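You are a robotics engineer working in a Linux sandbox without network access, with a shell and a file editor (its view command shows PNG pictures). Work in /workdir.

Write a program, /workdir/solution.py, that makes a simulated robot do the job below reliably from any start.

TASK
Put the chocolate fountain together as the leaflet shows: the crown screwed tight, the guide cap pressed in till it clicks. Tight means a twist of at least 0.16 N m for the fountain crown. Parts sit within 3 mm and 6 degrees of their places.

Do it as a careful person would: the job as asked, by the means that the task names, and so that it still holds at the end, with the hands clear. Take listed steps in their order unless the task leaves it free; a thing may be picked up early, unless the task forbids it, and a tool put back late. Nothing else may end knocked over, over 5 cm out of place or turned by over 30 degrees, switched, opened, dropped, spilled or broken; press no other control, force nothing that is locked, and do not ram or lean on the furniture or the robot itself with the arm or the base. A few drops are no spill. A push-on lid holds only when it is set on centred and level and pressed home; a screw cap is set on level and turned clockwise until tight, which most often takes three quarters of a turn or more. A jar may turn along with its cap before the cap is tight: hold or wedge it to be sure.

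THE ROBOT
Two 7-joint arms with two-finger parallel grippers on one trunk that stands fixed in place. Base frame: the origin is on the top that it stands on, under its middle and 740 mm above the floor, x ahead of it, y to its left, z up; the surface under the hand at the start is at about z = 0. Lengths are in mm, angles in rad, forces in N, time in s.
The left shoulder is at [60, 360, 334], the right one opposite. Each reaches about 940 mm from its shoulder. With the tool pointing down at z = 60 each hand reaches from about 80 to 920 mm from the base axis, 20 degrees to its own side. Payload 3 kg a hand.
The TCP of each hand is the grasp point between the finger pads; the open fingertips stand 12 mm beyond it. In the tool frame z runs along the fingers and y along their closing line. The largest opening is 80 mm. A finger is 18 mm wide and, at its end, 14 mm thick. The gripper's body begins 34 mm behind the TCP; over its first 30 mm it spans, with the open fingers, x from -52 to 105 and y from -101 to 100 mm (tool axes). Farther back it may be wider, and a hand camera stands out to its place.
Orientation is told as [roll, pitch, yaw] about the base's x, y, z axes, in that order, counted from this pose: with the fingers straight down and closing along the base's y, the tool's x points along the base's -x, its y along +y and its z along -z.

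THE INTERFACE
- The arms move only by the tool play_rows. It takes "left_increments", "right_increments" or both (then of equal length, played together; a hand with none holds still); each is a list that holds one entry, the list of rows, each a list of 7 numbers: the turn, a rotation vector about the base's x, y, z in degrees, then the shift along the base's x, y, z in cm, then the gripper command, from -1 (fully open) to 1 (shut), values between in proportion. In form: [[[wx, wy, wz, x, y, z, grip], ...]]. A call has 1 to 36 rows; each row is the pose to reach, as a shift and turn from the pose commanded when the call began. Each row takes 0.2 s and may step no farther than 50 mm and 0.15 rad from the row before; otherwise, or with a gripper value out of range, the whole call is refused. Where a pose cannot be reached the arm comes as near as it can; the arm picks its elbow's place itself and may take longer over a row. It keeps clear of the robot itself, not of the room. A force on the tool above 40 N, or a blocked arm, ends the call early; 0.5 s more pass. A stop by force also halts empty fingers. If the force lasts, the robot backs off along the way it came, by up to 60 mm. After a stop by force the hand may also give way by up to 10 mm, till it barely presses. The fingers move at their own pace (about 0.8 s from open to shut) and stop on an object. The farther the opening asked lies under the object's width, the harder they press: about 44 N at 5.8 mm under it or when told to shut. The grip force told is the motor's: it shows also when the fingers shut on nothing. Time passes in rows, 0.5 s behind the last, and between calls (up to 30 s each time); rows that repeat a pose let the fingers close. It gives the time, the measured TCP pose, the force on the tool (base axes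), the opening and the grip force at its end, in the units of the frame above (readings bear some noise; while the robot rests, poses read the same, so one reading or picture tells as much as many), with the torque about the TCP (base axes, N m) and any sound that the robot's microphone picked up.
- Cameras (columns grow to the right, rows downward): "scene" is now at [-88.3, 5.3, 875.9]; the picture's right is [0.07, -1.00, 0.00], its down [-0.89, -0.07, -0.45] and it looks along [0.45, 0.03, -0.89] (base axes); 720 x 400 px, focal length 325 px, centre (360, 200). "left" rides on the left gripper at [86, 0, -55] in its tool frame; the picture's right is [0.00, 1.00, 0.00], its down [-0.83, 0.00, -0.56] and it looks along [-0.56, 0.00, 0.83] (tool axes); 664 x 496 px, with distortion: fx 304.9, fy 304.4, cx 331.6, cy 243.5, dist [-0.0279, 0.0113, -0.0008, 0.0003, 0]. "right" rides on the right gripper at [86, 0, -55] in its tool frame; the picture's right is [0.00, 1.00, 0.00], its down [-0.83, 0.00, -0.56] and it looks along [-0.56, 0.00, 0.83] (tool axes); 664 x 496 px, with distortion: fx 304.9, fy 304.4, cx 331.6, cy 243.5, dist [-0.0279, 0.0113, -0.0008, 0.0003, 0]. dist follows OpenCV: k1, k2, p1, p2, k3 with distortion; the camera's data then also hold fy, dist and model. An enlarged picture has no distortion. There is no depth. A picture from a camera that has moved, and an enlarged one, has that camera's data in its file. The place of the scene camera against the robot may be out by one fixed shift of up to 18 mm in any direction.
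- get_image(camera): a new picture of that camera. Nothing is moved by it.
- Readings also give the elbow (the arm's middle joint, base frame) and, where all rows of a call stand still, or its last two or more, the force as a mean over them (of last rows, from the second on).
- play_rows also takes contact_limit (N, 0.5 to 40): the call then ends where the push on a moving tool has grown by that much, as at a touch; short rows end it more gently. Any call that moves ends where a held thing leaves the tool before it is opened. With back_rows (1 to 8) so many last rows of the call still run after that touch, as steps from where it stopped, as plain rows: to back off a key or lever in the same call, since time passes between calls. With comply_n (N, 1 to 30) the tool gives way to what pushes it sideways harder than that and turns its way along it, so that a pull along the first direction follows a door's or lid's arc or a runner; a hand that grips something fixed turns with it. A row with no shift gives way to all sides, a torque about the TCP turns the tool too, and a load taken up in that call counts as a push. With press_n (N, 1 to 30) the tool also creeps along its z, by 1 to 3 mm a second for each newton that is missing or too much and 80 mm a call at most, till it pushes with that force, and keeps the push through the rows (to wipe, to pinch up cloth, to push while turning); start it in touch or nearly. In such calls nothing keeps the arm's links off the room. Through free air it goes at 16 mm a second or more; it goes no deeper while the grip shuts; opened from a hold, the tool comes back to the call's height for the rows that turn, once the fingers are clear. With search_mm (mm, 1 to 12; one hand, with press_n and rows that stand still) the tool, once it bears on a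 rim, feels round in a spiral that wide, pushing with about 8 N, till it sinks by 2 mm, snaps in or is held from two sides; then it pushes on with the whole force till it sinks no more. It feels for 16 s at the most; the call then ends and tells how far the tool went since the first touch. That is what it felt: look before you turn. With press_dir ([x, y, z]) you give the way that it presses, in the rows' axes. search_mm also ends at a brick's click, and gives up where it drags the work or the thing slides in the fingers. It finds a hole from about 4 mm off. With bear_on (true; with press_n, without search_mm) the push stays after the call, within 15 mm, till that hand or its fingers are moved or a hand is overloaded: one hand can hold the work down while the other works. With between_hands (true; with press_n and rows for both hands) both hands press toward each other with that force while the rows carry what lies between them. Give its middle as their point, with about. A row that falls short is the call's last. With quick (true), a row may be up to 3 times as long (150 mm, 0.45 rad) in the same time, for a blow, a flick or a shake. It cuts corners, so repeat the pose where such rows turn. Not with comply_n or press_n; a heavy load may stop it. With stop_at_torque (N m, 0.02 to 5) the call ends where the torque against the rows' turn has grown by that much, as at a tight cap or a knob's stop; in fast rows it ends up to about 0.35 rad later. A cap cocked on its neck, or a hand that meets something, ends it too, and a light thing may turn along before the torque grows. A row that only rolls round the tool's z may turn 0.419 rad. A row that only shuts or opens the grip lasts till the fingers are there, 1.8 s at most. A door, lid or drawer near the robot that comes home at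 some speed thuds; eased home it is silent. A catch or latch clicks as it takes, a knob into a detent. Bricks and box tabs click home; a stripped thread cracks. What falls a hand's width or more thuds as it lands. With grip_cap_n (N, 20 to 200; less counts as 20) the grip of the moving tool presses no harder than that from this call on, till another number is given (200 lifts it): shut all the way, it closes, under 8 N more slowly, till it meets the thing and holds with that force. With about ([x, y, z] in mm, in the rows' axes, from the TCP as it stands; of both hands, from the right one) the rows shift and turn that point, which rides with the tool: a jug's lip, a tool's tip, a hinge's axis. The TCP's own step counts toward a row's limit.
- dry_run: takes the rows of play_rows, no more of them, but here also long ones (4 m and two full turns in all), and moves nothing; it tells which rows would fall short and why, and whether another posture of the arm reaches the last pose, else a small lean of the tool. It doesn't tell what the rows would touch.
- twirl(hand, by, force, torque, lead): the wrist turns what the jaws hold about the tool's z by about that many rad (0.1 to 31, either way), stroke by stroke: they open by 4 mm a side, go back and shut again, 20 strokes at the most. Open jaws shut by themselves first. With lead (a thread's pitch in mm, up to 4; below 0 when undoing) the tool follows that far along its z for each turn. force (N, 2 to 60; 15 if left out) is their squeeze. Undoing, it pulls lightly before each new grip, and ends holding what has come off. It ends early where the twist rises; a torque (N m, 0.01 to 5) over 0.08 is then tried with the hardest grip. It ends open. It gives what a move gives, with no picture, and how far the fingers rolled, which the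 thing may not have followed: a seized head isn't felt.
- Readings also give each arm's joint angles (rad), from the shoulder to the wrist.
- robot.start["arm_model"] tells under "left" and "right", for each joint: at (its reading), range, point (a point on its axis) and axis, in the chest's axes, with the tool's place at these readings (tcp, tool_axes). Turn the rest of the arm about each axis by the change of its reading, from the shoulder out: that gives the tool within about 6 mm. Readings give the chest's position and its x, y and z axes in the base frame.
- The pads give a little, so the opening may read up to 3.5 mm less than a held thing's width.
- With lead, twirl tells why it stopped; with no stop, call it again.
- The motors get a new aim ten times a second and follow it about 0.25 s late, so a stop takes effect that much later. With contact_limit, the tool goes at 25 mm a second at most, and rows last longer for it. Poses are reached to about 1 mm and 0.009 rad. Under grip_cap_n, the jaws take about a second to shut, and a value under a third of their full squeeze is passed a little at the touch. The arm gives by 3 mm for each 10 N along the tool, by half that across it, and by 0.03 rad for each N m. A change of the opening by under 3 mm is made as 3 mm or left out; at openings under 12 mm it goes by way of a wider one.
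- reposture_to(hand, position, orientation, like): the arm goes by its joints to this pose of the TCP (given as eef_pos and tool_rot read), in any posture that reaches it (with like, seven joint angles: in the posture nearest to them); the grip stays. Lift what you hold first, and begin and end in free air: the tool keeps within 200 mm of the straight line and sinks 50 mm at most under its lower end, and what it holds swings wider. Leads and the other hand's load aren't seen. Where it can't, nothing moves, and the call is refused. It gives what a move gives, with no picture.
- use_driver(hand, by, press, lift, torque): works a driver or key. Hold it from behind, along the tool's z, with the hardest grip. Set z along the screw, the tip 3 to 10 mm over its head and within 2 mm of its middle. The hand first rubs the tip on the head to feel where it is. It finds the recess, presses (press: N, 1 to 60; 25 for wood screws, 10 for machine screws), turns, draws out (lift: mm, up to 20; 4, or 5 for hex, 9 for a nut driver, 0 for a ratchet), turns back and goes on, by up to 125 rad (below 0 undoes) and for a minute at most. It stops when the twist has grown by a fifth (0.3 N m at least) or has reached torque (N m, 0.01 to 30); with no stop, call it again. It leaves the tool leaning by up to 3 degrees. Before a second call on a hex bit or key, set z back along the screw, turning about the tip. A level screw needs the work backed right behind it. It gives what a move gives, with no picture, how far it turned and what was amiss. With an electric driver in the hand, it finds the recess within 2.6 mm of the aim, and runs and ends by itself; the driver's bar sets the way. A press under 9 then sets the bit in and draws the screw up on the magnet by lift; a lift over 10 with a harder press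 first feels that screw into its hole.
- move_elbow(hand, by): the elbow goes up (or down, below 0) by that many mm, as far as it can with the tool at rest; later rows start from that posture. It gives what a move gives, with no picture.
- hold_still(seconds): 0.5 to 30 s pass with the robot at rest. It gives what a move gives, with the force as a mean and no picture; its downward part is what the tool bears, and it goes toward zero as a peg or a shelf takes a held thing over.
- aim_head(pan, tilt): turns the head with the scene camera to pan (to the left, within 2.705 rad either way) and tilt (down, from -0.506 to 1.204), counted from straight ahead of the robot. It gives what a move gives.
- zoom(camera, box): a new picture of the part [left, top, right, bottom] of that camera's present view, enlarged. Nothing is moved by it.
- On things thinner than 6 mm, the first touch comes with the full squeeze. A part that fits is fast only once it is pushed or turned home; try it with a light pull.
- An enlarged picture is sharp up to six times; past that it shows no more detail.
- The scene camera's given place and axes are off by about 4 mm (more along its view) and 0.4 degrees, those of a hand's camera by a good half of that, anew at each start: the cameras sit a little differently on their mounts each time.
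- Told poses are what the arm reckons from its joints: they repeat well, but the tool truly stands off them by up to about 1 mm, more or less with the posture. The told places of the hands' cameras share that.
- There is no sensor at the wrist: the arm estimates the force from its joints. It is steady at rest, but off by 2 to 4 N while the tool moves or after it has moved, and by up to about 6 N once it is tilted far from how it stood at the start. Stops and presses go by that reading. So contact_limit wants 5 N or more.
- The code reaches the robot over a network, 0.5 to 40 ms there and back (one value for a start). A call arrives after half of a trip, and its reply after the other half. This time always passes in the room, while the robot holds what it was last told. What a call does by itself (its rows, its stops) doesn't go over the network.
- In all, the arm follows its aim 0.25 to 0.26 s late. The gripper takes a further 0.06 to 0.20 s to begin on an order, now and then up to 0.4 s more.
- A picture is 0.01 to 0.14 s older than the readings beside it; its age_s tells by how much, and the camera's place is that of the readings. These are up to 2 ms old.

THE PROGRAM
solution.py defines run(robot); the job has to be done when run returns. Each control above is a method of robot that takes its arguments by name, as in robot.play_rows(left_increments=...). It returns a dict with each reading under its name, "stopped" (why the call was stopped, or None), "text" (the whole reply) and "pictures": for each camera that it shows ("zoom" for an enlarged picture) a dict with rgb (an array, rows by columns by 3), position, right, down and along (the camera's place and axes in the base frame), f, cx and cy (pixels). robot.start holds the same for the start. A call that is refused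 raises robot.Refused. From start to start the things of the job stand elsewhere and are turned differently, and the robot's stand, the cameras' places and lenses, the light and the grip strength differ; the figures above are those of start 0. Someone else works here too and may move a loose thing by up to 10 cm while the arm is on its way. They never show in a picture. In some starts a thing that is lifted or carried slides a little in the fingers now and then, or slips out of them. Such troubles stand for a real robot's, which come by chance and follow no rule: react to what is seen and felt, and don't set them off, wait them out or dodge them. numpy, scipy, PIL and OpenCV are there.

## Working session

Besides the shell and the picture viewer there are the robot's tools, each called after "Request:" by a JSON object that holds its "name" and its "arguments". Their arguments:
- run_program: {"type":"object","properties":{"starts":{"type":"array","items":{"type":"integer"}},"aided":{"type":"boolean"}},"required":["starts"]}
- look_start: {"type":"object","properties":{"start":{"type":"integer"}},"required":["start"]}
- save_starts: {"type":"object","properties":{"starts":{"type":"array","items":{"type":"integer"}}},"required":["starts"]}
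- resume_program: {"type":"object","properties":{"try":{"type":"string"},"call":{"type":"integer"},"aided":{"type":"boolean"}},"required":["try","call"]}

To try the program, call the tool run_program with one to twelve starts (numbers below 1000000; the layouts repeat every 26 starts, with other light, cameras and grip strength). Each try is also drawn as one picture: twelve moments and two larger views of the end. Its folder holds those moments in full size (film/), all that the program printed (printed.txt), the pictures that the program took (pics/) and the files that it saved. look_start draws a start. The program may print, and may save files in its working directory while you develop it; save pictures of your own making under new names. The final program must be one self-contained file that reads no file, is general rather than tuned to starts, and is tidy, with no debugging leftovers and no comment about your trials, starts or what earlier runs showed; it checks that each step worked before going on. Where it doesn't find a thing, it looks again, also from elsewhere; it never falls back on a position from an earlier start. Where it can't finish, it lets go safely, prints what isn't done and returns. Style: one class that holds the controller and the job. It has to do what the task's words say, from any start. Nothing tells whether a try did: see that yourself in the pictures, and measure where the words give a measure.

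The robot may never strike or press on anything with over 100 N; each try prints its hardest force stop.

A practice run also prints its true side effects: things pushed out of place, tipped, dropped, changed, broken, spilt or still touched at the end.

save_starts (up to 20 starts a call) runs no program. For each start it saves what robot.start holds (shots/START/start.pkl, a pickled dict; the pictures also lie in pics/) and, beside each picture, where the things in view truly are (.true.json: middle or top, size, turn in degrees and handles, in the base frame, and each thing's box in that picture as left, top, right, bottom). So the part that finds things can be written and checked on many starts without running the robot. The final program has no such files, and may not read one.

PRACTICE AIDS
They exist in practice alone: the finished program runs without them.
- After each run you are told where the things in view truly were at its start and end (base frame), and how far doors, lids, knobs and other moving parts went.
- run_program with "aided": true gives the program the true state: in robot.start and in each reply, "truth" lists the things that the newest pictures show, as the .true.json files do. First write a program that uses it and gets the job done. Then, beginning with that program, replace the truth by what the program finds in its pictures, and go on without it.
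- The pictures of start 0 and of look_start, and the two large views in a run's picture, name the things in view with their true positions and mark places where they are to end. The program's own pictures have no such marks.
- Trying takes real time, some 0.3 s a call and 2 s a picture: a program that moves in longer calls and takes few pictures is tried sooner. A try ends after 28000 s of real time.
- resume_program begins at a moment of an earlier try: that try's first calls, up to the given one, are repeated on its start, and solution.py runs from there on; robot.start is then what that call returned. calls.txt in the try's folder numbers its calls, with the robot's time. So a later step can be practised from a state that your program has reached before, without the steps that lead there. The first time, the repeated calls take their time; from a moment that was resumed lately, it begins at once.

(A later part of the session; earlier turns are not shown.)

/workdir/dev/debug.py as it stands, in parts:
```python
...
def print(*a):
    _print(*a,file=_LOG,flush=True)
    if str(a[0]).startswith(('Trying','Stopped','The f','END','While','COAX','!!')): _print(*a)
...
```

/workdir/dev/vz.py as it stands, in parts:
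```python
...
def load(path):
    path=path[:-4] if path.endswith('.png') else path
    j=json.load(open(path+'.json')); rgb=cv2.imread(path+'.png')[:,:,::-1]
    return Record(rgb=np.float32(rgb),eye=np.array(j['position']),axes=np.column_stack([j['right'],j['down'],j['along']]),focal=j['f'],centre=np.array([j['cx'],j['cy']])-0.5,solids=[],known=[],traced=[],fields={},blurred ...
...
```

```bash
cd /workdir; cat src/d_vision.py
```

```text
# ---------------------------------------------------------------- seeing
# A view is a picture with its camera and the solids that may hide things in it. Things in it that are
# accounted for are blanked out: known ones altogether, traced ones along their edges.

EDGE_FLOOR = 3.0
ANY_WAY_UP = (5, 5, 0.2, 0.5)  # the doubt about a fallen part


def view_of(picture):
    return Record(rgb=np.float32(picture["rgb"]), eye=np.array(picture["position"], float), focal=picture["f"],
                  axes=np.column_stack([picture["right"], picture["down"], picture["along"]]),
                  centre=np.array([picture["cx"], picture["cy"]]) - 0.5, solids=[], known=[], traced=[], fields={},
                  blurred={})


def hidden(shape, points, eye):
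    """Which points (in the shape's frame) the shape hides from the eye."""
    ray = eye - points
    (r0, z0, r1, z1), (nr, nz) = shape.faces.T, shape.normals.T
    level = nr * r0 + nz * z0 - nz * points[:, 2:]
    slope = nz * ray[:, 2:]
    pp, pr, rr = ((a[:, :2] * b[:, :2]).sum(1, keepdims=True) for a, b in ((points, points), (points, ray), (ray, ray)))
    a, b, c = nr ** 2 * rr - slope ** 2, nr ** 2 * pr + level * slope, nr ** 2 * pp - level ** 2
    root = np.sqrt(np.maximum(b * b - a * c, 0))
    t = (np.stack([root, -root]) - b) / np.where(abs(a) < 1e-9, 1e-9, a)
    r = np.sqrt(np.maximum(pp + 2 * pr * t + rr * t * t, 0)) - r0
    z = points[:, 2:] + ray[:, 2:] * t - z0
    share = (r * (r1 - r0) + z * (z1 - z0)) / ((r1 - r0) ** 2 + (z1 - z0) ** 2)
    behind = ((t > 0) & (t < 1) & (share >= 0) & (share <= 1) & (abs(nr * r + nz * z) < 0.01)).any((0, 2))
    if shape.flight:
        radius, _, foot, top, pitch, thickness = shape.flight
        x, y, z = (points + unit(ray) * np.arange(1, 40, 1.2)[:, None, None]).T
        under = (top - z + np.arctan2(y, x) * pitch / (2 * np.pi)) % pitch
        behind |= ((np.hypot(x, y) < radius) & (under < thickness) & (z + under > foot) & (z + under < top)).any(1)
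    return behind


def flanks(shape, eye):
    """Edge samples where the line of sight grazes the turned faces."""
    rows = [np.zeros((0, 13))]
    for (r0, z0, r1, z1), (nr, nz) in zip(shape.faces, shape.normals):
        cosine = (r0 - nz * (eye[2] - z0) / nr) / (np.hypot(*eye[:2]) + 1e-6) if nr > 0.01 else 2
        if abs(cosine) < 1:
            for out in round_about_z(heading(eye) + np.arccos(cosine) * np.array([1, -1]))[0]:
                normal, toward = nr * out + nz * Z, 0.01 * unit(eye - r0 * out - z0 * Z)
                rows.append(straight_edge(r0 * out + z0 * Z, r1 * out + z1 * Z, normal + toward, normal - toward))
    return np.vstack(rows)


def project(view, points):
    local = (points - view.eye) @ view.axes
    return local[..., :2] / np.maximum(local[..., 2:], 1) * view.focal + view.centre


def in_picture(view, pixels, margin=4):
    return ((pixels > margin) & (pixels < np.array(view.rgb.shape[1::-1]) - 1 - margin)).all(-1)


def outline(view, shape, where, count, cropped=True):
    """About so many visible edge samples of a shape: points, pixels, outward normals, weights."""
    eye = apply(np.linalg.inv(where), view.eye)
    rows = np.vstack([shape.edges, flanks(shape, eye)])
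    first, second = (((eye - rows[:, :3]) * rows[:, k:k + 3]).sum(1) > 0 for k in (6, 9))
    rows = np.column_stack([rows, first != second])[(first != second) | (first & (rows[:, 12] > 0))]
    if cropped:
        rows = rows[in_picture(view, project(view, apply(where, rows[:, :3])))]
    rows = rows[np.unique(np.linspace(0, len(rows), 2 * count, endpoint=False).astype(int))] if len(rows) else rows
    lifted = rows[:, :3] + 0.2 * unit(rows[:, 6:9] + rows[:, 9:12])
    free = ~hidden(shape, lifted, eye)
    for solid, at in view.solids if cropped else []:
        inverse = np.linalg.inv(at)
        free[free] = ~hidden(solid, apply(inverse @ where, lifted[free]), apply(inverse, view.eye))
    rows, lifted = rows[free], lifted[free]
    points, rim = apply(where, rows[:, :3]), rows[:, 13] > 0
    if shape.black:
        rim[rim] = ~hidden(shape, lifted[rim], 2 * lifted[rim] - eye)
    pixels = project(view, points)
    normals = unit(project(view, apply(where, rows[:, :3] + 0.1 * rows[:, 3:6])) - pixels)[:, ::-1] * (1, -1)
    normals *= np.where(((project(view, apply(where, lifted)) - pixels) * normals).sum(1) < 0, -1, 1)[:, None]
    inner = shape.creases * (0.4 if shape.black and not cropped else 1)
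    return Record(points=points, pixels=pixels, normals=normals, rim=rim, weights=np.where(rim, 1.0, inner))


def edge_field(view, shrink):
    """Per pixel of a reduced picture: twice the direction across the edge there, as a complex number."""
    shrink = max(1, int(round(shrink)))
    key = (shrink, len(view.known))
    if key not in view.fields:
        size = np.array(view.rgb.shape[1::-1]) // shrink
        small = cv2.resize(view.rgb[:size[1] * shrink, :size[0] * shrink], tuple(size), interpolation=cv2.INTER_AREA)
        small = cv2.GaussianBlur(small, (0, 0), 0.7)
        dx, dy = (cv2.Sobel(small, cv2.CV_32F, *order, scale=1 / 8) for order in ((1, 0), (0, 1)))
        xx, yy, xy = ((a * b).sum(2) for a, b in ((dx, dx), (dy, dy), (dx, dy)))
        field = (xx - yy + 2j * xy) / (xx + yy + EDGE_FLOOR ** 2)
        mask = np.zeros(field.shape, np.uint8)
        for shape, where in view.known:
            pixels = project(view, apply(where, shape.edges[:, :3]))
            cv2.fillConvexPoly(mask, cv2.convexHull(np.int32((pixels + 0.5) / shrink)), 1)
        for shape, where in view.traced:
            columns, rows = np.int32(outline(view, shape, where, 3000).pixels / shrink).T
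            mask[np.minimum(rows, size[1] - 1), np.minimum(columns, size[0] - 1)] = 1
        field[cv2.dilate(mask, np.ones((3, 3))) > 0] = 0
        view.fields[key] = np.pad(field[1:-1, 1:-1], 1).astype(np.complex64)
    return view.fields[key], shrink


def scan(view, shape, where, shifts, step, count=70, cropped=True):
    """How well (-1 to 1) the outline matches the picture for each shift of a pose."""
    seen = outline(view, shape, where, count, cropped)
    if len(seen.points) < 10:
        return np.zeros(len(shifts))
    field, shrink = edge_field(view, 0.6 * step * view.focal / np.linalg.norm(seen.points.mean(0) - view.eye))
    points, shifts = (np.float32(p @ view.axes) for p in (seen.points - view.eye, shifts))
    scale = np.float32(view.focal / shrink) / np.maximum(points[:, 2] + shifts[:, 2:], 1)
    column, row = (np.clip((points[:, k] + shifts[:, k:k + 1]) * scale + np.float32((view.centre[k] + 0.5) / shrink),
                           0, field.shape[1 - k] - 1).astype(np.int32) for k in (0, 1))
    wanted = np.complex64((seen.normals @ (1, -1j)) ** 2 * seen.weights / seen.weights.sum())
    return (field.ravel()[row * field.shape[1] + column] @ wanted).real


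def nearest_edges(view, seen, reach):
    """For each sample: how many pixels along its normal the likeliest edge lies, and how clear it is."""
    blur = 1 if reach < 8 else 2 if reach < 20 else 3
    if blur not in view.blurred:
        view.blurred[blur] = cv2.GaussianBlur(view.rgb, (0, 0), 0.7 * blur)
    stride = 0.5 * blur
    offsets = np.arange(-int(reach / stride) - 2, int(reach / stride) + 3) * stride
    sideways = np.array([-3, -1, 1, 3])[:, None, None, None] * (seen.normals[:, None, ::-1] * (1, -1))
    spots = np.float32(seen.pixels[:, None] + offsets[:, None] * seen.normals[:, None] + sideways)
    colours = cv2.remap(view.blurred[blur], spots.reshape(-1, len(offsets), 2), None, cv2.INTER_CUBIC,
                        borderMode=cv2.BORDER_REPLICATE).reshape(4, -1, len(offsets), 3).mean(0)
    contrast = np.linalg.norm(colours[:, 2:] - colours[:, :-2], axis=2)
    before, peak, after = contrast[:, :-2], contrast[:, 1:-1], contrast[:, 2:]
    bend = np.maximum(2 * peak - before - after, 1e-6)
    offsets = offsets[2:-2] + stride * np.clip((after - before) / bend / 2, -1, 1)
    clear = (peak >= before) * (peak > after) * peak ** 2 / (peak ** 2 + EDGE_FLOOR ** 2)
    best = np.argmax(clear * peak ** 0.3 * np.exp(-(offsets / reach) ** 2), axis=1)[:, None]
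    return np.take_along_axis(offsets, best, 1)[:, 0], np.take_along_axis(clear, best, 1)[:, 0]


def refine(views, shape, where, doubt, reach=2.0):
    """Pulls a pose onto the edges. The doubt of the start is (sideways, height, tilt, yaw)."""
    start, pivot = where, (0, 0, shape.height / 2)
    stiffness = np.diag(np.array(doubt, float)[[0, 0, 1, 2, 2, 3]] ** -2)
    for width in np.geomspace(reach, 0.3, 6).repeat(2):
        centre, axes = apply(where, pivot), where[:3, :3]
        normal = stiffness.copy()
        pull = stiffness @ np.hstack([(apply(start, pivot) - centre) @ axes, turn_between(where, start) @ axes])
        hits = total = 0
        for view in views:
            seen = outline(view, shape, where, 220)
            if len(seen.points) < 10:
                continue
            local = (seen.points - view.eye) @ view.axes
            pixel = np.median(local[:, 2]) / view.focal
            offsets, clear = nearest_edges(view, seen, max(2.0, 1.5 * width / pixel))
            slant = -(seen.normals * local[:, :2]).sum(1, keepdims=True) / local[:, 2:]
            across = np.hstack([seen.normals, slant]) @ view.axes.T * (view.focal * pixel / local[:, 2:])
            rates = np.hstack([across @ axes, np.cross(seen.points - centre, across) @ axes])
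            errors, spread = offsets * pixel, max(0.5 * width, 0.8 * pixel)
            weights = seen.weights * clear / (1 + (errors / spread) ** 2) ** 2 * 40 / seen.weights.sum() / spread ** 2
            normal += rates.T @ (rates * weights[:, None])
            pull += rates.T @ (errors * weights)
            hits += seen.weights @ (clear * (abs(errors) < max(0.3, 1.2 * pixel)))
            total += seen.weights.sum()
        step = np.linalg.solve(normal, pull)
        where = moved(where, axes @ step[:3], axes @ step[3:], centre)
    return Record(pose=where, match=hits / max(total, 30))


def off_centre(view, point):
    """0 in the middle of the picture, 1 at its border."""
    return np.max(abs(2 * project(view, point) / view.rgb.shape[1::-1] - 1))


def looks_black(view, shape, where):
    """Whether the picture is much darker just inside the outline than just outside it."""
    seen = outline(view, shape, where, 60)
    pixels = seen.pixels[seen.rim]
    across = 1.5 * view.focal / np.linalg.norm(where[:3, 3] - view.eye) * seen.normals[seen.rim]
    if len(pixels) < 10:
        return False
    inside, outside = (cv2.remap(view.rgb, np.float32(pixels + side * across)[None], None, cv2.INTER_LINEAR).mean(2)
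                       for side in (-1, 1.5))
    return np.percentile(inside, 65) < 0.5 * np.percentile(outside, 75)


def search(views, shape, guesses, shifts, doubt, cropped=True):
    """The best fit among all the shifts of all the guessed poses."""
    step, peaks, fits = np.linalg.norm(shifts[1] - shifts[0]), [], []
    for guess in guesses:
        view = min(views, key=lambda view: off_centre(view, middle(shape, guess)))
        scores = scan(view, shape, guess, shifts, step, cropped=cropped)
        peaks.append((scores.max(), moved(guess, shifts[scores.argmax()]), view))
    for score, where, view in sorted(peaks, key=lambda peak: -peak[0])[:8 + min(len(peaks) // 7, 16)]:
        fit = refine([view], shape, where, doubt, max(0.5, 1.2 * step))
        wrong_colour = not cropped and looks_black(view, shape, fit.pose) != shape.black
        fits.append(Record(pose=fit.pose, match=fit.match, quality=(fit.match + score) / 2 - 0.2 * wrong_colour))
    return max(fits, key=lambda fit: fit.quality)


def measure(views, shape, guesses, shifts, doubt):
    """The exact pose of a shape in close views. The last view is the one that shows its key."""
    fit = search(views[:1], shape, guesses, shifts, doubt)
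    if shape.keyed:
        turns = [fit.pose @ pose(turn=Z * yaw) for yaw in np.radians(np.arange(-45, 45, 5))]
        fit = search(views[-1:], shape, turns, grid(0.6, 0.3), (0.5, 0.5, 0.003, 0.1))
    return refine(views, shape, fit.pose, doubt, 0.6)


def levelled(views, shape, where):
    """A measured pose, made exactly upright if it is nearly so."""
    if angle(where[:3, 2], Z) > 0.04:
        return where
    level = moved(where, turn=swing(where[:3, 2], Z), about=middle(shape, where))
    return refine(views, shape, level, (1, 1, 1e-4, 0.1), 0.8).pose


def attitude(views, shape, guesses):
    """The exact pose of a part that may lie any way up, in close views from two sides."""
    fits = []
    for first, second in (views, views[::-1]):
        where = search([first], shape, guesses, grid(14, 2), ANY_WAY_UP).pose
        for size in (0.06,) if slender(shape) else (0.3, 0.12):
            turns = size * grid(1, 1, *where[:3, :2].T)
            jiggled = [moved(where, turn=turn, about=middle(shape, where)) for turn in turns]
            where = search([first], shape, spun(shape, jiggled), grid(5, 1), ANY_WAY_UP).pose
        sight = np.arange(-20, 21)[:, None] * unit(middle(shape, where) - first.eye)
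        where = moved(where, sight[scan(second, shape, where, sight, 1.5).argmax()])
        fits.append(refine(views, shape, where, ANY_WAY_UP))
    return max(fits, key=lambda fit: fit.match)


def spun(shape, poses, ways=8):
    """The poses; those of the auger turned about its axis in several ways, as each looks different."""
    yaws = np.arange(ways if shape.flight else 1) * 2 * np.pi / ways
    return [where @ pose(turn=Z * yaw) for where in poses for yaw in yaws]


def upright(shape, places):
    """Poses of a part that stands on the board at one of these places."""
    return spun(shape, [pose((x, y, BOARD_TOP)) for x, y, *_ in places])


def leaning(shape, places):
    """Poses of a low part that has one side on the board's edge and the other on the table."""
    spans = np.unique(np.maximum(shape.radius * np.array([1.1, 1.6]), 2 * BOARD_TOP))
    return [pose((x, y, BOARD_TOP * shape.radius / span), axis * np.arcsin(BOARD_TOP / span))
            for x, y, *_ in places for span in spans for axis in round_about_z(np.arange(8) * np.pi / 4)[0]
            if not slender(shape)]


def fallen(shape, places, fountain=None):
    """Poses of a part that has come down at one of these places, or there on the fountain."""
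    tilts = (0, 30, 55, 80, 105, 135, 180) if shape is not SPACER else (0, 30, 60, 90)
    if slender(shape):
        tilts = (0, 78, 92, 104) if fountain else (92,)
    poses = []
    for tilt in np.radians(tilts):
        count = 1 + int((63 if slender(shape) else 14) * np.sin(tilt))
        for axis in round_about_z(np.arange(count) * 2 * np.pi / count)[0]:
            for place in places:
                where = pose(place, axis * tilt) @ pose(-Z * shape.height / 2)
                points, ground = skeleton(shape, where), place[2]
                if fountain:
                    ring = np.linalg.norm(points[:, :2] - fountain.pose[:2, 3], axis=1) / RADII[1]
                    relief = fountain.shape.relief.take(ring.astype(int), mode="clip")
                    ground = np.maximum(ground, fountain.pose[2, 3] + relief)
                poses.append(moved(where, Z * (ground - points[:, 2]).max()))
    return spun(shape, poses, 3)
```

```bash
cd /workdir; cat dev/build.sh dev/debug.py dev/x6.py dev/sub.py; cat dev/mock.py
```

```text
#!/bin/bash
cd /workdir
cat src/a_geometry.py src/b_shapes.py src/c_parts.py src/d_vision.py src/e_job.py > solution.py
for f in "$@"; do cat dev/$f.py >> solution.py; done
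python3 -c "import ast;ast.parse(open('solution.py').read())" && wc -l solution.py


import time as _time, json as _json
_Base=FountainBuilder
_print=print; _LOG=open('log.txt','w')
def print(*a):
    _print(*a,file=_LOG,flush=True)
    if str(a[0]).startswith(('Trying','Stopped','The f','END','While','COAX','!!')): _print(*a)
def _f(v,n=1): return '['+' '.join(('%.'+str(n)+'f')%x for x in v)+']'
class FountainBuilder(_Base):
    def __init__(s,robot):
        s.n=0; s.T={}; s.t0=_time.time(); s.views=[]; s.fits=[]
        _Base.__init__(s,robot)
    def call(s,name,**k):
        r=_Base.call(s,name,**k); s.n+=1
        if name=='play_rows' and r[s.arm.name+'_elbow'][2]<400: print('   LOW ELBOW #%d'%s.n,s.arm.name,r[s.arm.name+'_elbow'],r[s.arm.name+'_eef_pos'])
        if 'short' in r['text']: print('   SHORT #%d'%s.n,[l[:200] for l in r['text'].split('\n') if 'short' in l])
        if r['stopped'] and 'grew' not in r['stopped'] and 'as much as was asked' not in r['stopped'] or 'thud' in r['text']: print('!! #%d'%s.n,(r['stopped'] or 'thud')[:160])
        if r.get('truth'):
            s.lastT=r['truth']
        extra=[l for l in r['text'].split('\n') if l.startswith('heard')]
        if name=='play_rows' and (r['stopped'] or extra or ('press_n' in k and len(list(k.values())[0][0])>6)):
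            h=s.arm.name; print('   #%d'%s.n,{a:b for a,b in k.items() if 'incr' not in a},'pos',r[h+'_eef_pos'],'F',r[h+'_force'],'T',r[h+'_wrist_torque'],'gap',r[h+'_finger_gap'],('touch' if 'as much as was asked' in (r['stopped'] or '') else (r['stopped'] or '')[:200]),extra)
        return r
    def look(s,*a,**k):
        v=_Base.look(s,*a,**k); v.n=s.n; s.views.append(v); s.views=s.views[-4:]; return v
    def vs(s,tag,shape,where,height=None):
        key=shape.name.split()[-1] if 'tier' not in shape.name else shape.name
        if key=='fountain': key='base'; shape=BASE
        c=apply(where,Z*shape.height/2); out='%s #%d t%.0f %s %s tilt %.1f yaw %.1f m%s'%(tag,s.n,s.readings['time'],key,_f(where[:3,3]),np.degrees(angle(where[:3,2],Z)),np.degrees(heading(where[:3,0])),_f(_M[-1:],2))
        L=[t for t in getattr(s,'lastT',[]) if key in t['name']]
        if L:
            t=min(L,key=lambda t:np.linalg.norm(c-t['centre'])); out+='  ERR %s tilt %.1f'%(_f(c-t['centre']),t['tilt'])
            if shape is BASE: out+=' TOP %s'%[_f((apply(where,Z*(t['centre'][2]-12))-t['centre'])[:2]) for t in s.lastT if 'tube' in t['name'] and np.linalg.norm((c-t['centre'])[:2])<30]
            if shape.keyed: out+=' yaw %.1f'%wrap(np.degrees(heading(where[:3,0]))-t['yaw']-(180 if shape.flight else 0),360 if shape.flight else 90)
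        print(out)
    def take_stock(s,views,places,enough):
        _Base.take_stock(s,views,places,enough)
        print('stock #%d'%s.n,' '.join('%s%s%s'%(t.shape.name.split()[0 if 'tier' in t.shape.name else -1][:4],_f(t.pose[:2,3],0) if t.pose is not None else '',('' if t.seen else '?')+('T%.0f'%np.degrees(angle(t.pose[:3,2],Z)) if t.pose is not None and t.pose[2,2]<0.998 else '')) for t in [s.fountain]+s.parts),'real %.0f'%(_time.time()-s.t0))
    def examine(s,part,guess,enough):
        r=_Base.examine(s,part,guess,enough); s.vs('!! examine %s at %s ->'%(r,_f(middle(part.shape,guess),0)),part.shape,_A[-1]); return r
    def set_aside(s):
        print('!! set aside #%d'%s.n,s.held.shape.name,'lean %.2f'%angle(s.hold[:3,2],-Z)); _Base.set_aside(s)
    def reaches(s,arm,tool):
        r=_Base.reaches(s,arm,tool); s.n+=1; print('   reaches',arm.name,_f(tool[:3,3],0),_f(tool[:3,2],2),'roll %.1f'%roll_of(arm,tool),r); return r
    def inspect(s,thing,*a,**k):
        try: return _Base.inspect(s,thing,*a,**k)
        finally: s.vs('inspect',thing.shape,thing.pose)
    def inspect_hold(s):
        before=s.hold
        try: return _Base.inspect_hold(s)
        finally: s.vs('hold',s.held.shape,s.tool()@s.hold); print('    in hand',_f(s.hold[:3,3]),'was',_f(before[:3,3]),'axis',_f(np.degrees(s.hold[:2,2])),'gap',s.gap())
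    def inspect_top(s):
        r=_Base.inspect_top(s); s.vs('top',s.fountain.shape,s.fountain.pose); return r
    def inspect_seat(s,part):
        try: _Base.inspect_seat(s,part)
        finally:
            s.vs('seat %.1f'%s.rise(part),part.shape,part.pose)
            y={t['name']:t['yaw'] for t in getattr(s,'lastT',[])}
            if 'fountain crown' in y and 'riser tube' in y and part.shape is CROWN: print('   crown rel yaw %.0f'%((y['fountain crown']-y['riser tube'])%360))
    def calibrate(s):
        _Base.calibrate(s); print('lens error',s.arm.name,_f(s.arm.lens_error,2))
    def plan_grasp(s,part,arms):
        p=_Base.plan_grasp(s,part,arms); h,t=p.arm,p.tool
        if len(arms)==1: print('grasp',h.name,'cost %.1f'%p.cost,'tool tilt %.2f'%angle(t[:3,2],-Z),'roll %.1f'%roll_of(h,t),'lean %.2f'%angle(-t[:3,2],part.pose[:3,2]),'room %.0f'%s.room(h,t,part.width+18,part),'strain %.1f'%strain(h,t),'elbow',s.readings[h.name+'_elbow'],'q',_f(s.readings[h.name+'_joint angles'],1))
        return p
    def wring(s,*a,**k):
        r=_Base.wring(s,*a,**k); print('   wring',_f(a),k,'->',_f(r)); return r
    def coax(s,part,goal):
        print('COAX at %.1f above goal'%(s.height_of(s.tool())-s.height_of(goal))); r=_Base.coax(s,part,goal); print('   left %.1f'%r); return r
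    def release(s,up):
        print('release #%d at %.1f over seat'%(s.n,s.height_of(s.tool()@s.hold)-s.held.seat),'tilt %.2f'%angle((s.tool()@s.hold)[:3,2],Z),'F',s.readings[s.arm.name+'_force']); _Base.release(s,up)
    def run(s):
        try: _Base.run(s)
        finally: print('END #%d t%.0f real %.0f'%(s.n,s.readings['time'],_time.time()-s.t0))
_M=[0]; _measure=measure
def measure(*a):
    r=_measure(*a); _M.append(r.match); return r
_A=[None]; _attitude=attitude
def attitude(*a):
    r=_attitude(*a); _M.append(r.match); _A.append(r.pose); return r
_search=search
def search(views,shape,guesses,shifts,doubt,cropped=True):
    r=_search(views,shape,guesses,shifts,doubt,cropped)
    if doubt is ANY_WAY_UP and not cropped: print('   rummage',shape.name,len(guesses),'q %.2f'%r.quality,_f(middle(shape,r.pose),0),'tilt %.0f'%np.degrees(angle(r.pose[:3,2],Z)))
    return r

# scratch: the whole job, with some parts let go of in mid-carry
class Drops(FountainBuilder):
    P=0.3; SEED=0
    def aim(s,part,above):
        if not hasattr(s,'rng'): s.rng=np.random.default_rng(s.SEED+int(abs(s.robot.start['left_eef_pos'][0])*10))
        if not hasattr(part,'tested'): part.tested=True; s.inject=s.rng.random()<s.P
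        FountainBuilder.aim(s,part,above)
    def move(s,way,step=45):
        if not (getattr(s,'inject',0) and s.held): return FountainBuilder.move(s,way,step)
        s.inject=False; poses=[s.tool()]
        for g in way:
            last=poses[-1]; sh,tu=(g-last)[:3,3],turn_between(last,g); n=1+int(max(np.linalg.norm(sh)/45,np.linalg.norm(tu)/0.14))
            poses+=[moved(last,sh*x,tu*x) for x in np.arange(1,n+1)/n]
        poses=poses[:35]; at=int(s.rng.uniform(0.25,0.95)*len(poses)); o=poses[0]; poses=(poses+poses[-1:]*2)[:at+4]
        rows=[[*np.degrees(turn_between(o,w)),*(w-o)[:3,3]/10,1 if i<at else -1] for i,w in enumerate(poses[1:37])]
        s.call('play_rows',**{s.arm.name+'_increments':[np.array(rows).tolist()]}); s.arm.opening=80
        print('!! DROP #%d'%s.n,s.held.shape.name,'row %d'%at,'from',_f(poses[at+1][:3,3],0),'base',_f(s.fountain.pose[:2,3],0))
        s.lose_part()
def run(robot): Drops(robot).run()
def sub(name, old, new, count=1):
    path={'a':'src/a_geometry.py','b':'src/b_shapes.py','c':'src/c_parts.py','d':'src/d_vision.py','e':'src/e_job.py'}.get(name,name)
    path='/workdir/'+path
    s=open(path).read(); assert s.count(old)>=1,(path,old); open(path,'w').write(s.replace(old,new,count))
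# kinematic stand-in: checks row limits, reach, clearance, sim time on all layouts.  usage: mock.py [fall] layouts
import pickle,sys,json,glob,time
exec(''.join(open(f'/workdir/src/{n}.py').read() for n in ('a_geometry','b_shapes','c_parts','d_vision','e_job')))
FALL='fall' in sys.argv; FAILS=[]
def truth(s):
    T={}
    for f in glob.glob(f'/workdir/shots/{s%26}/pics/*.true.json'):
        for t in json.load(open(f))['things']: T[(t['name'],tuple(t['centre']))]=t
    return list(T.values())
class Fake:
    class Refused(Exception): pass
    def __init__(s,n): s.start=pickle.load(open(f'/workdir/shots/{n}/start.pkl','rb')); s.t=0; s.worst=(99,''); s.strain=(0,''); s.calls=0; s.dry=0; s.chk=0
    def dry_run(s,**k):
        s.dry+=1; assert len(list(k.values())[0][0])<=36; return {'text':'every row is in reach'}
    def play_rows(s,contact_limit=None,press_n=None,stop_at_torque=None,**k):
        c0=time.process_time()
        b=s.b; (key,(rows,)),=k.items(); h=b.arm.name; assert key.startswith(h) and len(rows)<=36; rows=rows[:1] if stop_at_torque else rows
        T0=last=b.tool(); s.calls+=1; s.t+=0.5+0.2*len(rows)
        for r in rows:
            T=moved(T0,np.array(r[3:6])*10,np.radians(r[:3])); w=turn_between(last,T); d=np.linalg.norm((T-last)[:3,3])
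            assert d<=50 and (np.linalg.norm(w)<=0.15 or (d<1e-6 and np.linalg.norm(w)<0.419)),(d,w)
            st=strain(b.arm,T); s.strain=max(s.strain,(round(st,1),b.parts[0].shape.name if b.parts else '',h,tuple(T[:3,3].round())))
            if b.fountain.pose is not None and b.parts and np.linalg.norm((T-b.fountain.pose)[:2,3])>35:
                body=np.vstack([HAND,skeleton(b.held.shape,b.hold)]) if b.held and skeleton(b.held.shape,T@b.hold)[:,2].min()>25 and not contact_limit and d>12 else HAND
                s.worst=min(s.worst,(round(b.room(b.arm,T,b.gap(),b.parts[0],body)),b.parts[0].shape.name,h,tuple(T[:3,3].round())))
            last=T
        if press_n and len(rows)==5 and not getattr(b,'spinning',0): last=moved(last,-3*b.fountain.pose[:3,2])
        if press_n and len(rows)>10 and b.parts[0].shape is CROWN: last=moved(last,-min(1.56,max(0,b.height_of(last)-237))*b.fountain.pose[:3,2])
        gap=(1-rows[-1][6])*40
        if gap==0 and b.parts: gap=b.parts[0].width
        R=Rotation.from_matrix(last[:3,:3]@DOWN[:3,:3].T).as_euler('xyz'); s.chk+=time.process_time()-c0
        return {'stopped':None,'text':'heard: snap',h+'_eef_pos':last[:3,3],h+'_tool_rot':R,h+'_finger_gap':gap,h+'_force':[0,0,0]}
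class Mock(FountainBuilder):
    def survey(s):
        for s.arm in s.arms: s.park()
        T=truth(s.n); B=[t for t in T if 'board' in t['name']][0]; s.board=pose((*B['centre'][:2],12),Z*np.radians(B['yaw']))
        L=[t for t in T if 'leaflet' in t['name']]
        s.fixtures=[(LEAFLET,pose((*L[0]['centre'][:2],0),Z*np.radians(L[0]['yaw'])) if L else s.board@pose((0,280,-12)))]
        for th in [s.fountain]+s.parts:
            t=[t for t in T if th.shape.name in t['name'] and t['size'][0]<200][0]; T.remove(t)
            u=apply(np.linalg.inv(s.board),t['centre']); out=s.board[:3,:3]@(X*np.sign(u[0]) if abs(u[0])-390>abs(u[1])-150 else Y*np.sign(u[1]))
            P=pose(t['centre'],np.cross(Z,out)*np.radians(t['tilt']))@pose(-Z*th.shape.height/2,Z*np.radians(t['yaw']))
            if t['tilt']<2: P[2,3]=12
            th.pose,th.seen=P,True
        if FALL: s.fixtures.append((PEG,s.parts[1].pose))
    def install(s,part):
        if FALL and not hasattr(part,'fell'):
            part.fell=True; sh=part.shape; inpan=rng.random()<0.3 and len(s.parts)>5
            for _ in range(200):
                p=s.fountain.pose[:3,3]+round_about_z(rng.uniform(0,7,1))[0][0]*(rng.uniform(30,45) if inpan else rng.uniform(90,250))
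                if inpan or s.from_things(p[None],part)[0]>bulk(sh)+3 and s.grounded(p[None])[0,2]>0: break
            G=fallen(sh,s.grounded(p[None]),s.fountain if inpan else None); want={'drive coupling':(80,),'spacer':(90,),'crown':(80,180),'guide cap':(105,180)}.get(sh.name,(92,) if slender(sh) else (105,) if not inpan else (30,))
            G=[g for g in G if min(abs(np.degrees(angle(g[:3,2],Z))-w) for w in want)<1]
            part.pose=G[rng.integers(len(G))]; s.log.append('\n   %s%s T%.0f:'%(sh.name,' PAN'*inpan,np.degrees(angle(part.pose[:3,2],Z))))
        try: FountainBuilder.install(s,part)
        except RuntimeError as e:
            if not FALL: raise
            s.log.append('FAILED '+str(e)[:12]+' at %s r%.0f free %.0f'%(middle(part.shape,part.pose).round(),np.linalg.norm((middle(part.shape,part.pose)-s.fountain.pose[:3,3])[:2]),s.from_things(middle(part.shape,part.pose)[None],part)[0])); FAILS.append(pickle.dumps((s.n,[p.pose for p in s.parts],s.fountain.pose))); s.held=None; s.back_off()
    def look(s,*a,**k): s.pics+=1
    def take_stock(s,*a): pass
    def inspect(s,t,*a,**k): s.pics+=1; t.exact=True; return 1
    def examine(s,t,g,e):
        s.turn_to(g[:3,3]); p=middle(t.shape,g)
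        for roll in (0.9,-0.9): s.travel(s.viewpoint(p,p[2]+bulk(t.shape)+70,0,roll),80)
        return True
    def inspect_hold(s): s.pics+=1; return True
    def inspect_top(s): s.pics+=1; return True
    def calibrate(s):
        FountainBuilder.calibrate(s); s.arm.lens_error=np.zeros(3)
    def close_ups(s,part,where,slack): s.pics+=1; s.ret=where if part.shape is not CROWN or s.cr else moved(where,6*Z); s.cr|=part.shape is CROWN; return s
    def take(s,part):
        FountainBuilder.take(s,part); s.log.append(s.arm.name[0].upper()+'*'*int(abs(s.hold[1,2])>0.1)+('%.0f'%(10*angle(s.hold[:3,2],-Z)) if angle(s.hold[:3,2],-Z)>0.1 else '')+('!%.0f'%r if (r:=s.room(s.arm,moved(s.tool(),-40*Z),part.width+18))<14 else ''))
    def set_aside(s):
        FountainBuilder.set_aside(s); p=s.parts[0]; tilt=angle(p.pose[:3,2],Z); s.log.append('>'+str(p.pose[:2,3].round().astype(int))+('t%.1f'%tilt if tilt>0.05 else ''))
        if tilt<0.8: p.pose=pose((*p.pose[:2,3],12))
        else:
            G=fallen(p.shape,s.grounded(middle(p.shape,p.pose)[None])); G=[g for g in G if 1.3<angle(g[:3,2],Z)<1.9]; p.pose=min(G,key=lambda g:angle(g[:3,2],p.pose[:3,2]))
def measure(b,*a): return Record(pose=b.ret,match=1)
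for n in [int(a) for a in sys.argv[1:] if a.isdigit()]:
    rng=np.random.default_rng(n); c0=time.process_time()
    f=Fake(n); b=Mock(f); f.b=b; b.n=n; b.pics=0; b.log=[]; b.cr=False; b.width=0
    import io,contextlib; o=io.StringIO()
    with contextlib.redirect_stdout(o): b.run()
    print(n,'t%.0f cpu%.0f dry%d'%(f.t,time.process_time()-c0-f.chk,f.dry),' '.join(b.log),'| room',*f.worst[:3],[int(x) for x in f.worst[3]],'| strain',*f.strain[:3],[int(x) for x in f.strain[3]],'' if 'together' in o.getvalue() and 'again' not in o.getvalue() else o.getvalue()[:300],flush=True)
```

```bash
cd /workdir; ls runs/032_start84 runs/032_start84/pics | head -30; head -c 1500 runs/032_start84/calls.txt; for r in 030_start52 030_start61 032_start52 032_start84 032_start67; do echo == $r; grep -h "^grasp" runs/$r/log.txt | sed 's/.*grasp //' | cut -c1-190; done
```

```text
runs/032_start84:
calls.txt
film
film.png
log.txt
pics
printed.txt
solution.py

runs/032_start84/pics:
000_left.json
000_left.png
000_right.json
000_right.png
000_scene.json
000_scene.png
005_scene.json
005_scene.png
006_zoom.json
006_zoom.png
007_zoom.json
007_zoom.png
009_zoom.json
009_zoom.png
010_zoom.json
010_zoom.png
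013_zoom.json
013_zoom.png
015_zoom.json
015_zoom.png
1 3.0 s play_rows
2 7.2 s play_rows
3 8.3 s aim_head
4 8.3 s get_image
5 8.3 s zoom
6 16.9 s zoom
7 16.9 s zoom
8 17.0 s zoom
9 42.1 s play_rows
10 42.1 s zoom
11 47.0 s play_rows
12 47.1 s zoom
13 52.1 s play_rows
14 52.1 s zoom
15 58.4 s play_rows
16 58.5 s zoom
17 63.4 s play_rows
18 63.5 s zoom
19 68.9 s play_rows
20 68.9 s zoom
21 75.9 s dry_run
22 76.0 s dry_run
23 76.0 s dry_run
24 76.1 s dry_run
25 76.2 s dry_run
26 79.0 s play_rows
27 79.1 s zoom
28 81.1 s dry_run
29 81.1 s dry_run
30 81.2 s dry_run
31 81.2 s dry_run
32 81.3 s dry_run
33 83.3 s play_rows
34 85.3 s play_rows
35 86.4 s play_rows
36 88.2 s play_rows
37 88.2 s zoom
38 90.0 s dry_run
39 90.0 s dry_run
40 92.4 s play_rows
41 94.4 s play_rows
42 95.4 s play_rows
43 96.1 s play_rows
44 97.1 s play_rows
45 98.4 s play_rows
46 102.6 s play_rows
47 102.7 s zoom
48 110.0 s play_rows
49 110.1 s zoom
50 112.8 s play_rows
51 114.7 s play_rows
52 115.7 s play_rows
53 117.4 s play_rows
54 120.9 s play_rows
55 120.9 s zoom
56 121.7 s zoom
57 123.9 s play_rows
58 124.7 s play_rows
59 125.4 s play_rows
60 127.1 s play_rows
61 127.8 s play_rows
62 128.8 s play_rows
63 130.2 s play_rows
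64 131.9 s play_rows
65 132.0 s zoom
66 137.7 s play_rows
67 137.7 s zoom
68 141.9 s dry_run
69 141.9 s dry_run
70 145.9 s play_rows
71 151.3 s play_rows
72 151.3 s zoom
73 156.4 s play_rows
74 156.4 s zoom
75 161.2 s play_rows
76 161.3 s zoom
77 165.7 s play_rows
78 165.7 s zoom
79 165.8 s zoom
80 167.7 s dry_run
81 167.8 s dry_run
82 169== 030_start52
left roll -0.6 lean 0.00 room 16 strain 0.0 elbow [282.1, 313.0, 568.9] q [0.1 0.5 0.3 2.1 -0.3 0.5 -1.2]
left roll 0.8 lean 0.00 room 31 strain 0.0 elbow [273.0, 170.9, 495.1] q [0.6 0.8 0.4 1.3 -0.3 1.1 0.1]
right roll 0.8 lean 0.00 room 136 strain 0.0 elbow [266.1, -360.0, 588.1] q [-0.2 0.4 0.5 1.9 -0.3 0.9 0.1]
right roll 0.3 lean 0.00 room 52 strain 0.0 elbow [205.9, -195.9, 576.3] q [0.6 0.5 0.8 2.3 -0.7 0.6 -0.1]
right roll -0.6 lean 0.00 room 21 strain 0.0 elbow [232.9, -372.2, 610.9] q [-0.4 0.3 0.6 2.5 -0.6 0.4 -1.0]
right roll -0.2 lean 0.00 room 28 strain 0.0 elbow [9.0, -170.9, 594.8] q [-0.9 -0.5 2.1 2.5 0.8 0.6 -1.5]
right roll 1.5 lean 0.00 room 25 strain 0.2 elbow [296.0, -201.0, 493.8] q [-2.3 -0.9 2.3 1.9 0.9 0.8 0.1]
left roll 0.8 lean 0.00 room 27 strain 0.0 elbow [145.9, 294.0, 642.0] q [0.4 0.1 0.4 2.8 -0.1 0.3 0.0]
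right roll 0.6 lean 0.00 room 26 strain 0.0 elbow [1.9, -86.1, 502.0] q [-1.1 -0.9 2.2 1.9 0.9 0.9 -0.7]
right roll 0.2 lean 0.00 room 32 strain 0.0 elbow [201.9, -135.1, 523.9] q [0.9 0.7 0.4 1.8 -0.4 0.7 -0.4]
== 030_start61
left roll 1.7 lean 0.00 room 21 strain 0.3 elbow [329.0, 210.8, 445.2] q [0.4 1.0 0.6 1.4 -0.6 0.9 1.2]
left roll 0.7 lean 0.00 room 42 strain 0.0 elbow [290.9, 210.1, 510.1] q [0.3 0.8 0.9 1.5 -0.7 1.1 0.3]
right roll 0.8 lean 0.00 room 106 strain 0.0 elbow [82.1, -333.0, 659.0] q [-0.3 -0.2 0.4 2.6 0.1 0.7 -0.1]
left roll 0.2 lean 0.00 room 69 strain 0.2 elbow [137.9, 484.0, 626.1] q [-1.6 0.4 1.4 2.8 -0.9 0.5 0.0]
right roll 0.8 lean 0.00 room 53 strain 0.0 elbow [285.1, -360.0, 570.0] q [-0.1 0.5 0.3 2.1 -0.3 0.5 0.2]
left roll 0.7 lean 0.00 room 56 strain 0.0 elbow [312.0, 462.1, 516.2] q [-0.6 0.8 0.9 1.9 -0.9 0.8 0.5]
right roll 2.1 lean 0.00 room 24 strain 0.7 elbow [214.1, -406.0, 619.0] q [-0.4 0.3 0.2 2.6 -0.2 0.3 0.4]
right roll -0.9 lean 0.00 room 33 strain 0.0 elbow [236.0, -332.1, 608.0] q [0.0 0.3 0.3 2.4 -0.2 0.4 -1.5]
left roll 0.6 lean 0.00 room 32 strain 0.0 elbow [259.0, 450.1, 577.0] q [-0.8 0.6 1.2 2.6 -1.1 0.7 0.6]
left roll 0.1 lean 0.00 room 25 strain 0.0 elbow [205.9, 215.2, 588.0] q [-2.1 -0.5 2.4 2.4 0.7 0.5 -1.1]
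left roll -0.9 lean 0.00 room 58 strain 0.0 elbow [194.0, 186.1, 575.9] q [-2.0 -0.5 2.5 2.2 0.6 0.6 -2.1]
left roll 0.8 lean 0.00 room 65 strain 0.0 elbow [239.8, 450.9, 590.9] q [-0.8 0.5 0.8 2.4 -0.7 0.5 0.5]
== 032_start52
right cost 1.9 tool tilt 0.00 roll -1.9 lean 0.00 room 16 strain 0.4 elbow [332.0, -285.0, 498.9] q [0.1 0.8 0.7 1.8 -0.7 0.8 -2.2]
right cost 0.0 tool tilt 0.00 roll 0.8 lean 0.00 room 54 strain 0.0 elbow [170.0, -345.1, 641.0] q [-0.3 0.1 0.6 2.4 -0.1 0.7 0.1]
right cost 0.0 tool tilt 0.04 roll -0.3 lean 0.00 room 26 strain 0.0 elbow [159.1, -326.9, 642.8] q [-0.1 0.1 0.6 2.4 -0.1 0.7 -1.0]
right cost 0.0 tool tilt 0.00 roll 0.8 lean 0.00 room 137 strain 0.0 elbow [261.1, -347.1, 591.0] q [-0.1 0.4 0.4 1.9 -0.2 0.9 0.1]
right cost 1.7 tool tilt 0.00 roll 0.8 lean 0.00 room 38 strain 0.0 elbow [197.9, -194.8, 579.9] q [0.6 0.5 0.8 2.3 -0.7 0.6 0.4]
right cost inf tool tilt 0.00 roll 0.5 lean 2.89 room 31 strain 0.0 elbow [150.0, -370.0, 647.9] q [-1.1 0.3 2.0 2.7 -0.4 0.6 0.1]
right cost inf tool tilt 0.01 roll 0.6 lean 2.89 room 32 strain 0.0 elbow [133.0, -357.0, 651.9] q [-1.2 0.2 2.1 2.7 -0.3 0.6 -0.0]
right cost inf tool tilt 0.01 roll 0.5 lean 2.89 room 32 strain 0.0 elbow [121.1, -348.0, 655.1] q [-1.4 0.2 2.3 2.7 -0.2 0.6 -0.1]
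right cost inf tool tilt 0.01 roll 0.6 lean 2.89 room 31 strain 0.0 elbow [123.0, -348.9, 653.8] q [-1.3 0.2 2.3 2.7 -0.2 0.6 -0.1]
right cost inf tool tilt 0.01 roll 0.6 lean 2.89 room 32 strain 0.0 elbow [125.1, -350.9, 654.0] q [-1.3 0.2 2.2 2.7 -0.3 0.6 -0.0]
right cost inf tool tilt 0.00 roll 0.5 lean 2.88 room 32 strain 0.0 elbow [122.9, -348.9, 653.9] q [-1.3 0.2 2.3 2.7 -0.3 0.6 -0.0]
right cost inf tool tilt 0.00 roll 0.6 lean 2.89 room 32 strain 0.0 elbow [124.2, -349.9, 654.0] q [-1.3 0.2 2.2 2.7 -0.3 0.6 -0.0]
== 032_start84
right cost 8.6 tool tilt 0.50 roll -1.5 lean 0.50 room 22 strain 0.2 elbow [319.9, -335.0, 530.3] q [-0.1 0.7 0.6 1.9 -0.6 0.7 -2.0]
right cost 0.0 tool tilt 0.00 roll -0.9 lean 0.00 room 34 strain 0.0 elbow [282.1, -411.1, 567.9] q [-0.4 0.5 0.6 2.1 -0.5 0.6 -1.5]
left cost 6.4 tool tilt 0.00 roll -0.5 lean 0.00 room 7 strain 0.0 elbow [261.9, 191.9, 528.0] q [0.5 0.7 0.6 1.5 -0.5 1.0 -1.0]
left cost 0.5 tool tilt 0.00 roll -0.3 lean 0.00 room 20 strain 0.0 elbow [248.1, 252.8, 579.0] q [0.3 0.5 0.7 1.9 -0.4 0.9 -0.8]
left cost 0.0 tool tilt 0.00 roll -0.8 lean 0.00 room 77 strain 0.0 elbow [282.1, 199.0, 512.1] q [0.4 0.8 0.7 1.4 -0.5 1.1 -1.3]
left cost 0.0 tool tilt 0.00 roll 0.8 lean 0.00 room 73 strain 0.0 elbow [171.0, 377.8, 640.8] q [-0.6 0.1 0.6 2.7 -0.2 0.3 0.1]
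right cost 0.0 tool tilt 0.00 roll 0.8 lean 0.00 room 133 strain 0.0 elbow [257.1, -449.9, 578.0] q [-0.6 0.5 0.5 2.2 -0.5 0.5 0.3]
right cost 23.6 tool tilt 0.51 roll -0.5 lean 2.00 room 12 strain 0.0 elbow [284.1, -393.0, 570.0] q [-0.4 0.6 0.9 2.1 -0.7 0.7 -1.2]
right cost 8.1 tool tilt 0.82 roll -0.3 lean 0.75 room 25 strain 0.0 elbow [203.0, -267.9, 613.1] q [-2.3 -0.3 2.5 2.4 0.4 0.6 -2.0]
right cost 8.1 tool tilt 0.82 roll -0.3 lean 0.75 room 25 strain 0.0 elbow [199.0, -246.0, 607.2] q [-2.1 -0.4 2.3 2.3 0.5 0.6 -2.0]
right cost 8.1 tool tilt 0.82 roll -0.3 lean 0.75 room 25 strain 0.0 elbow [190.0, -206.9, 592.0] q [-1.9 -0.5 2.1 2.3 0.7 0.7 -2.2]
right cost 8.1 tool tilt 0.82 roll -0.3 lean 0.75 room 25 strain 0.0 elbow [177.9, -155.9, 559.9] q [-1.8 -0.7 2.0 2.3 0.9 0.8 -2.3]
right cost 8.1 tool tilt 0.82 roll -0.3 lean 0.75 room 25 strain 0.0 elbow [161.0, -101.0, 505.0] q [-1.6 -0.9 1.8 2.3 1.2 1.0 -2.4]
right cost 8.1 tool tilt 0.82 roll -0.3 lean 0.75 room 25 strain 0.0 elbow [154.9, -78.1, 469.1] q [-1.6 -1.1 1.8 2.3 1.3 1.1 -2.5]
right cost 8.1 tool tilt 0.82 roll -0.3 lean 0.75 room 25 strain 0.0 elbow [148.3, -57.0, 417.0] q [-1.6 -1.3 1.7 2.2 1.4 1.3 -2.5]
== 032_start67
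right cost 1.0 tool tilt 0.00 roll 2.2 lean 0.00 room 24 strain 0.8 elbow [311.1, -340.0, 542.1] q [-0.1 0.6 0.5 1.9 -0.5 0.7 -0.3]
right cost 0.0 tool tilt 0.00 roll 0.8 lean 0.00 room 50 strain 0.0 elbow [64.0, -316.9, 658.0] q [-0.2 -0.2 0.5 2.7 0.2 0.6 -0.1]
right cost 2.1 tool tilt 0.00 roll -0.3 lean 0.00 room 76 strain 1.3 elbow [-35.1, -311.1, 642.0] q [-0.3 -0.6 0.3 2.9 0.2 0.8 -1.2]
left cost 5.0 tool tilt 0.00 roll 0.8 lean 0.00 room 71 strain 0.0 elbow [180.1, 363.0, 637.8] q [-0.1 0.1 0.2 2.7 -0.1 0.3 0.0]
right cost 0.0 tool tilt 0.00 roll 0.8 lean 0.00 room 46 strain 0.0 elbow [274.2, -143.1, 451.1] q [0.7 1.0 0.5 1.3 -0.5 1.0 0.2]
right cost 0.0 tool tilt 0.00 roll 0.8 lean 0.00 room 27 strain 0.0 elbow [312.1, -280.9, 527.0] q [0.2 0.7 0.4 1.8 -0.4 0.8 0.2]
right cost 0.0 tool tilt 0.00 roll 0.9 lean 0.00 room 33 strain 0.0 elbow [231.9, -329.2, 610.0] q [-0.0 0.3 0.4 2.5 -0.4 0.4 0.4]
right cost 0.0 tool tilt 0.00 roll 0.9 lean 0.00 room 29 strain 0.0 elbow [258.9, -227.0, 556.9] q [0.4 0.6 0.6 2.0 -0.5 0.7 0.5]
right cost 0.0 tool tilt 0.00 roll -0.8 lean 0.00 room 132 strain 0.0 elbow [193.9, -421.1, 626.1] q [-0.5 0.2 0.2 2.5 -0.1 0.5 -1.6]
right cost 0.0 tool tilt 0.00 roll 0.8 lean 0.00 room 43 strain 0.0 elbow [316.0, -229.9, 490.0] q [0.4 0.8 0.3 1.5 -0.3 0.9 0.2]
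right cost 0.0 tool tilt 0.00 roll 0.8 lean 0.00 room 94 strain 0.0 elbow [281.0, -181.1, 494.0] q [0.6 0.8 0.3 1.6 -0.3 0.8 0.2]
left cost 5.0 tool tilt 0.00 roll 0.8 lean 0.00 room 161 strain 0.0 elbow [246.9, 360.0, 601.9] q [-0.1 0.4 0.2 2.4 -0.2 0.4 0.1]
right cost 0.0 tool tilt 0.00 roll 0.8 lean 0.00 room 127 strain 0.0 elbow [280.8, -152.1, 455.0] q [0.7 0.9 0.3 1.3 -0.3 0.9 0.1]
right cost 0.0 tool tilt 0.00 roll 0.8 lean 0.00 room 103 strain 0.0 elbow [303.0, -237.1, 514.0] q [0.4 0.7 0.2 1.7 -0.2 0.8 0.1]
```

```bash
cd /workdir; python3 - <<'E'
import pickle,numpy as np
s=pickle.load(open('shots/0/start.pkl','rb'))
print(s.keys())
np.set_printoptions(precision=3,suppress=True)
for h in ('left','right'):
    for k,v in s['arm_model'][h].items(): print(h,k,np.array(v).tolist())
E
```

```text
dict_keys(['stopped', 'text', 'time', 'left_eef_pos', 'left_tool_rot', 'left_force', 'left_wrist_torque', 'left_finger_gap', 'left_grip_force', 'left_joint angles', 'left_elbow', 'right_eef_pos', 'right_tool_rot', 'right_force', 'right_wrist_torque', 'right_finger_gap', 'right_grip_force', 'right_joint angles', 'right_elbow', 'chest position', 'chest axes', 'head pan, tilt', 'pictures', 'arm_model'])
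left at [0.01309, -0.33249, -0.00314, 2.38482, -0.0014, 1.08996, 0.0103]
left range [[-2.86234, 2.86234], [-1.72788, 1.72788], [-2.86234, 2.86234], [0.10472, 3.03687], [-2.86234, 2.86234], [-0.57596, 3.12414], [-3.64774, 2.07694]]
left point [[60.0, 360.0, 0.0], [60.0, 360.0, 0.0], [-43.1, 361.3, 298.7], [34.8, 360.6, 325.7], [413.4, 356.6, 220.9], [413.4, 356.6, 220.9], [501.3, 355.7, 113.9]]
left axis [[0.0, 0.0, -1.0], [0.0131, 0.9999, 0.0], [0.3264, -0.0043, -0.9452], [0.0101, 0.9999, -0.001], [-0.8863, 0.0095, 0.4631], [0.0108, 0.9999, 0.0003], [0.0007, -0.0003, 1.0]]
left slides [False, False, False, False, False, False, False]
left tcp [501.2, 355.7, 13.9]
left tool_axes [[-1.0, 0.0005, 0.0007], [0.0005, 1.0, 0.0003], [-0.0007, 0.0003, -1.0]]
right at [0.32707, 0.0089, 0.08988, 1.9162, -0.00087, 1.21876, 0.41731]
right range [[-2.86234, 2.86234], [-1.72788, 1.72788], [-2.86234, 2.86234], [0.10472, 3.03687], [-2.86234, 2.86234], [-0.57596, 3.12414], [-3.64774, 2.07694]]
right point [[60.0, -360.0, 0.0], [60.0, -360.0, 0.0], [62.7, -359.1, 316.0], [138.1, -325.7, 315.3], [493.5, -168.1, 259.4], [493.5, -168.1, 259.4], [573.7, -132.6, 152.3]]
right axis [[0.0, 0.0, 1.0], [-0.3213, 0.947, 0.0], [0.0084, 0.0029, 1.0], [-0.4051, 0.9143, 0.0008], [0.8574, 0.3802, -0.3469], [-0.4054, 0.9142, 0.0], [-0.002, -0.0009, -1.0]]
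right slides [False, False, False, False, False, False, False]
right tcp [573.5, -132.7, 52.3]
right tool_axes [[-1.0, 0.0, 0.002], [0.0, 1.0, -0.0009], [-0.002, -0.0009, -1.0]]
```

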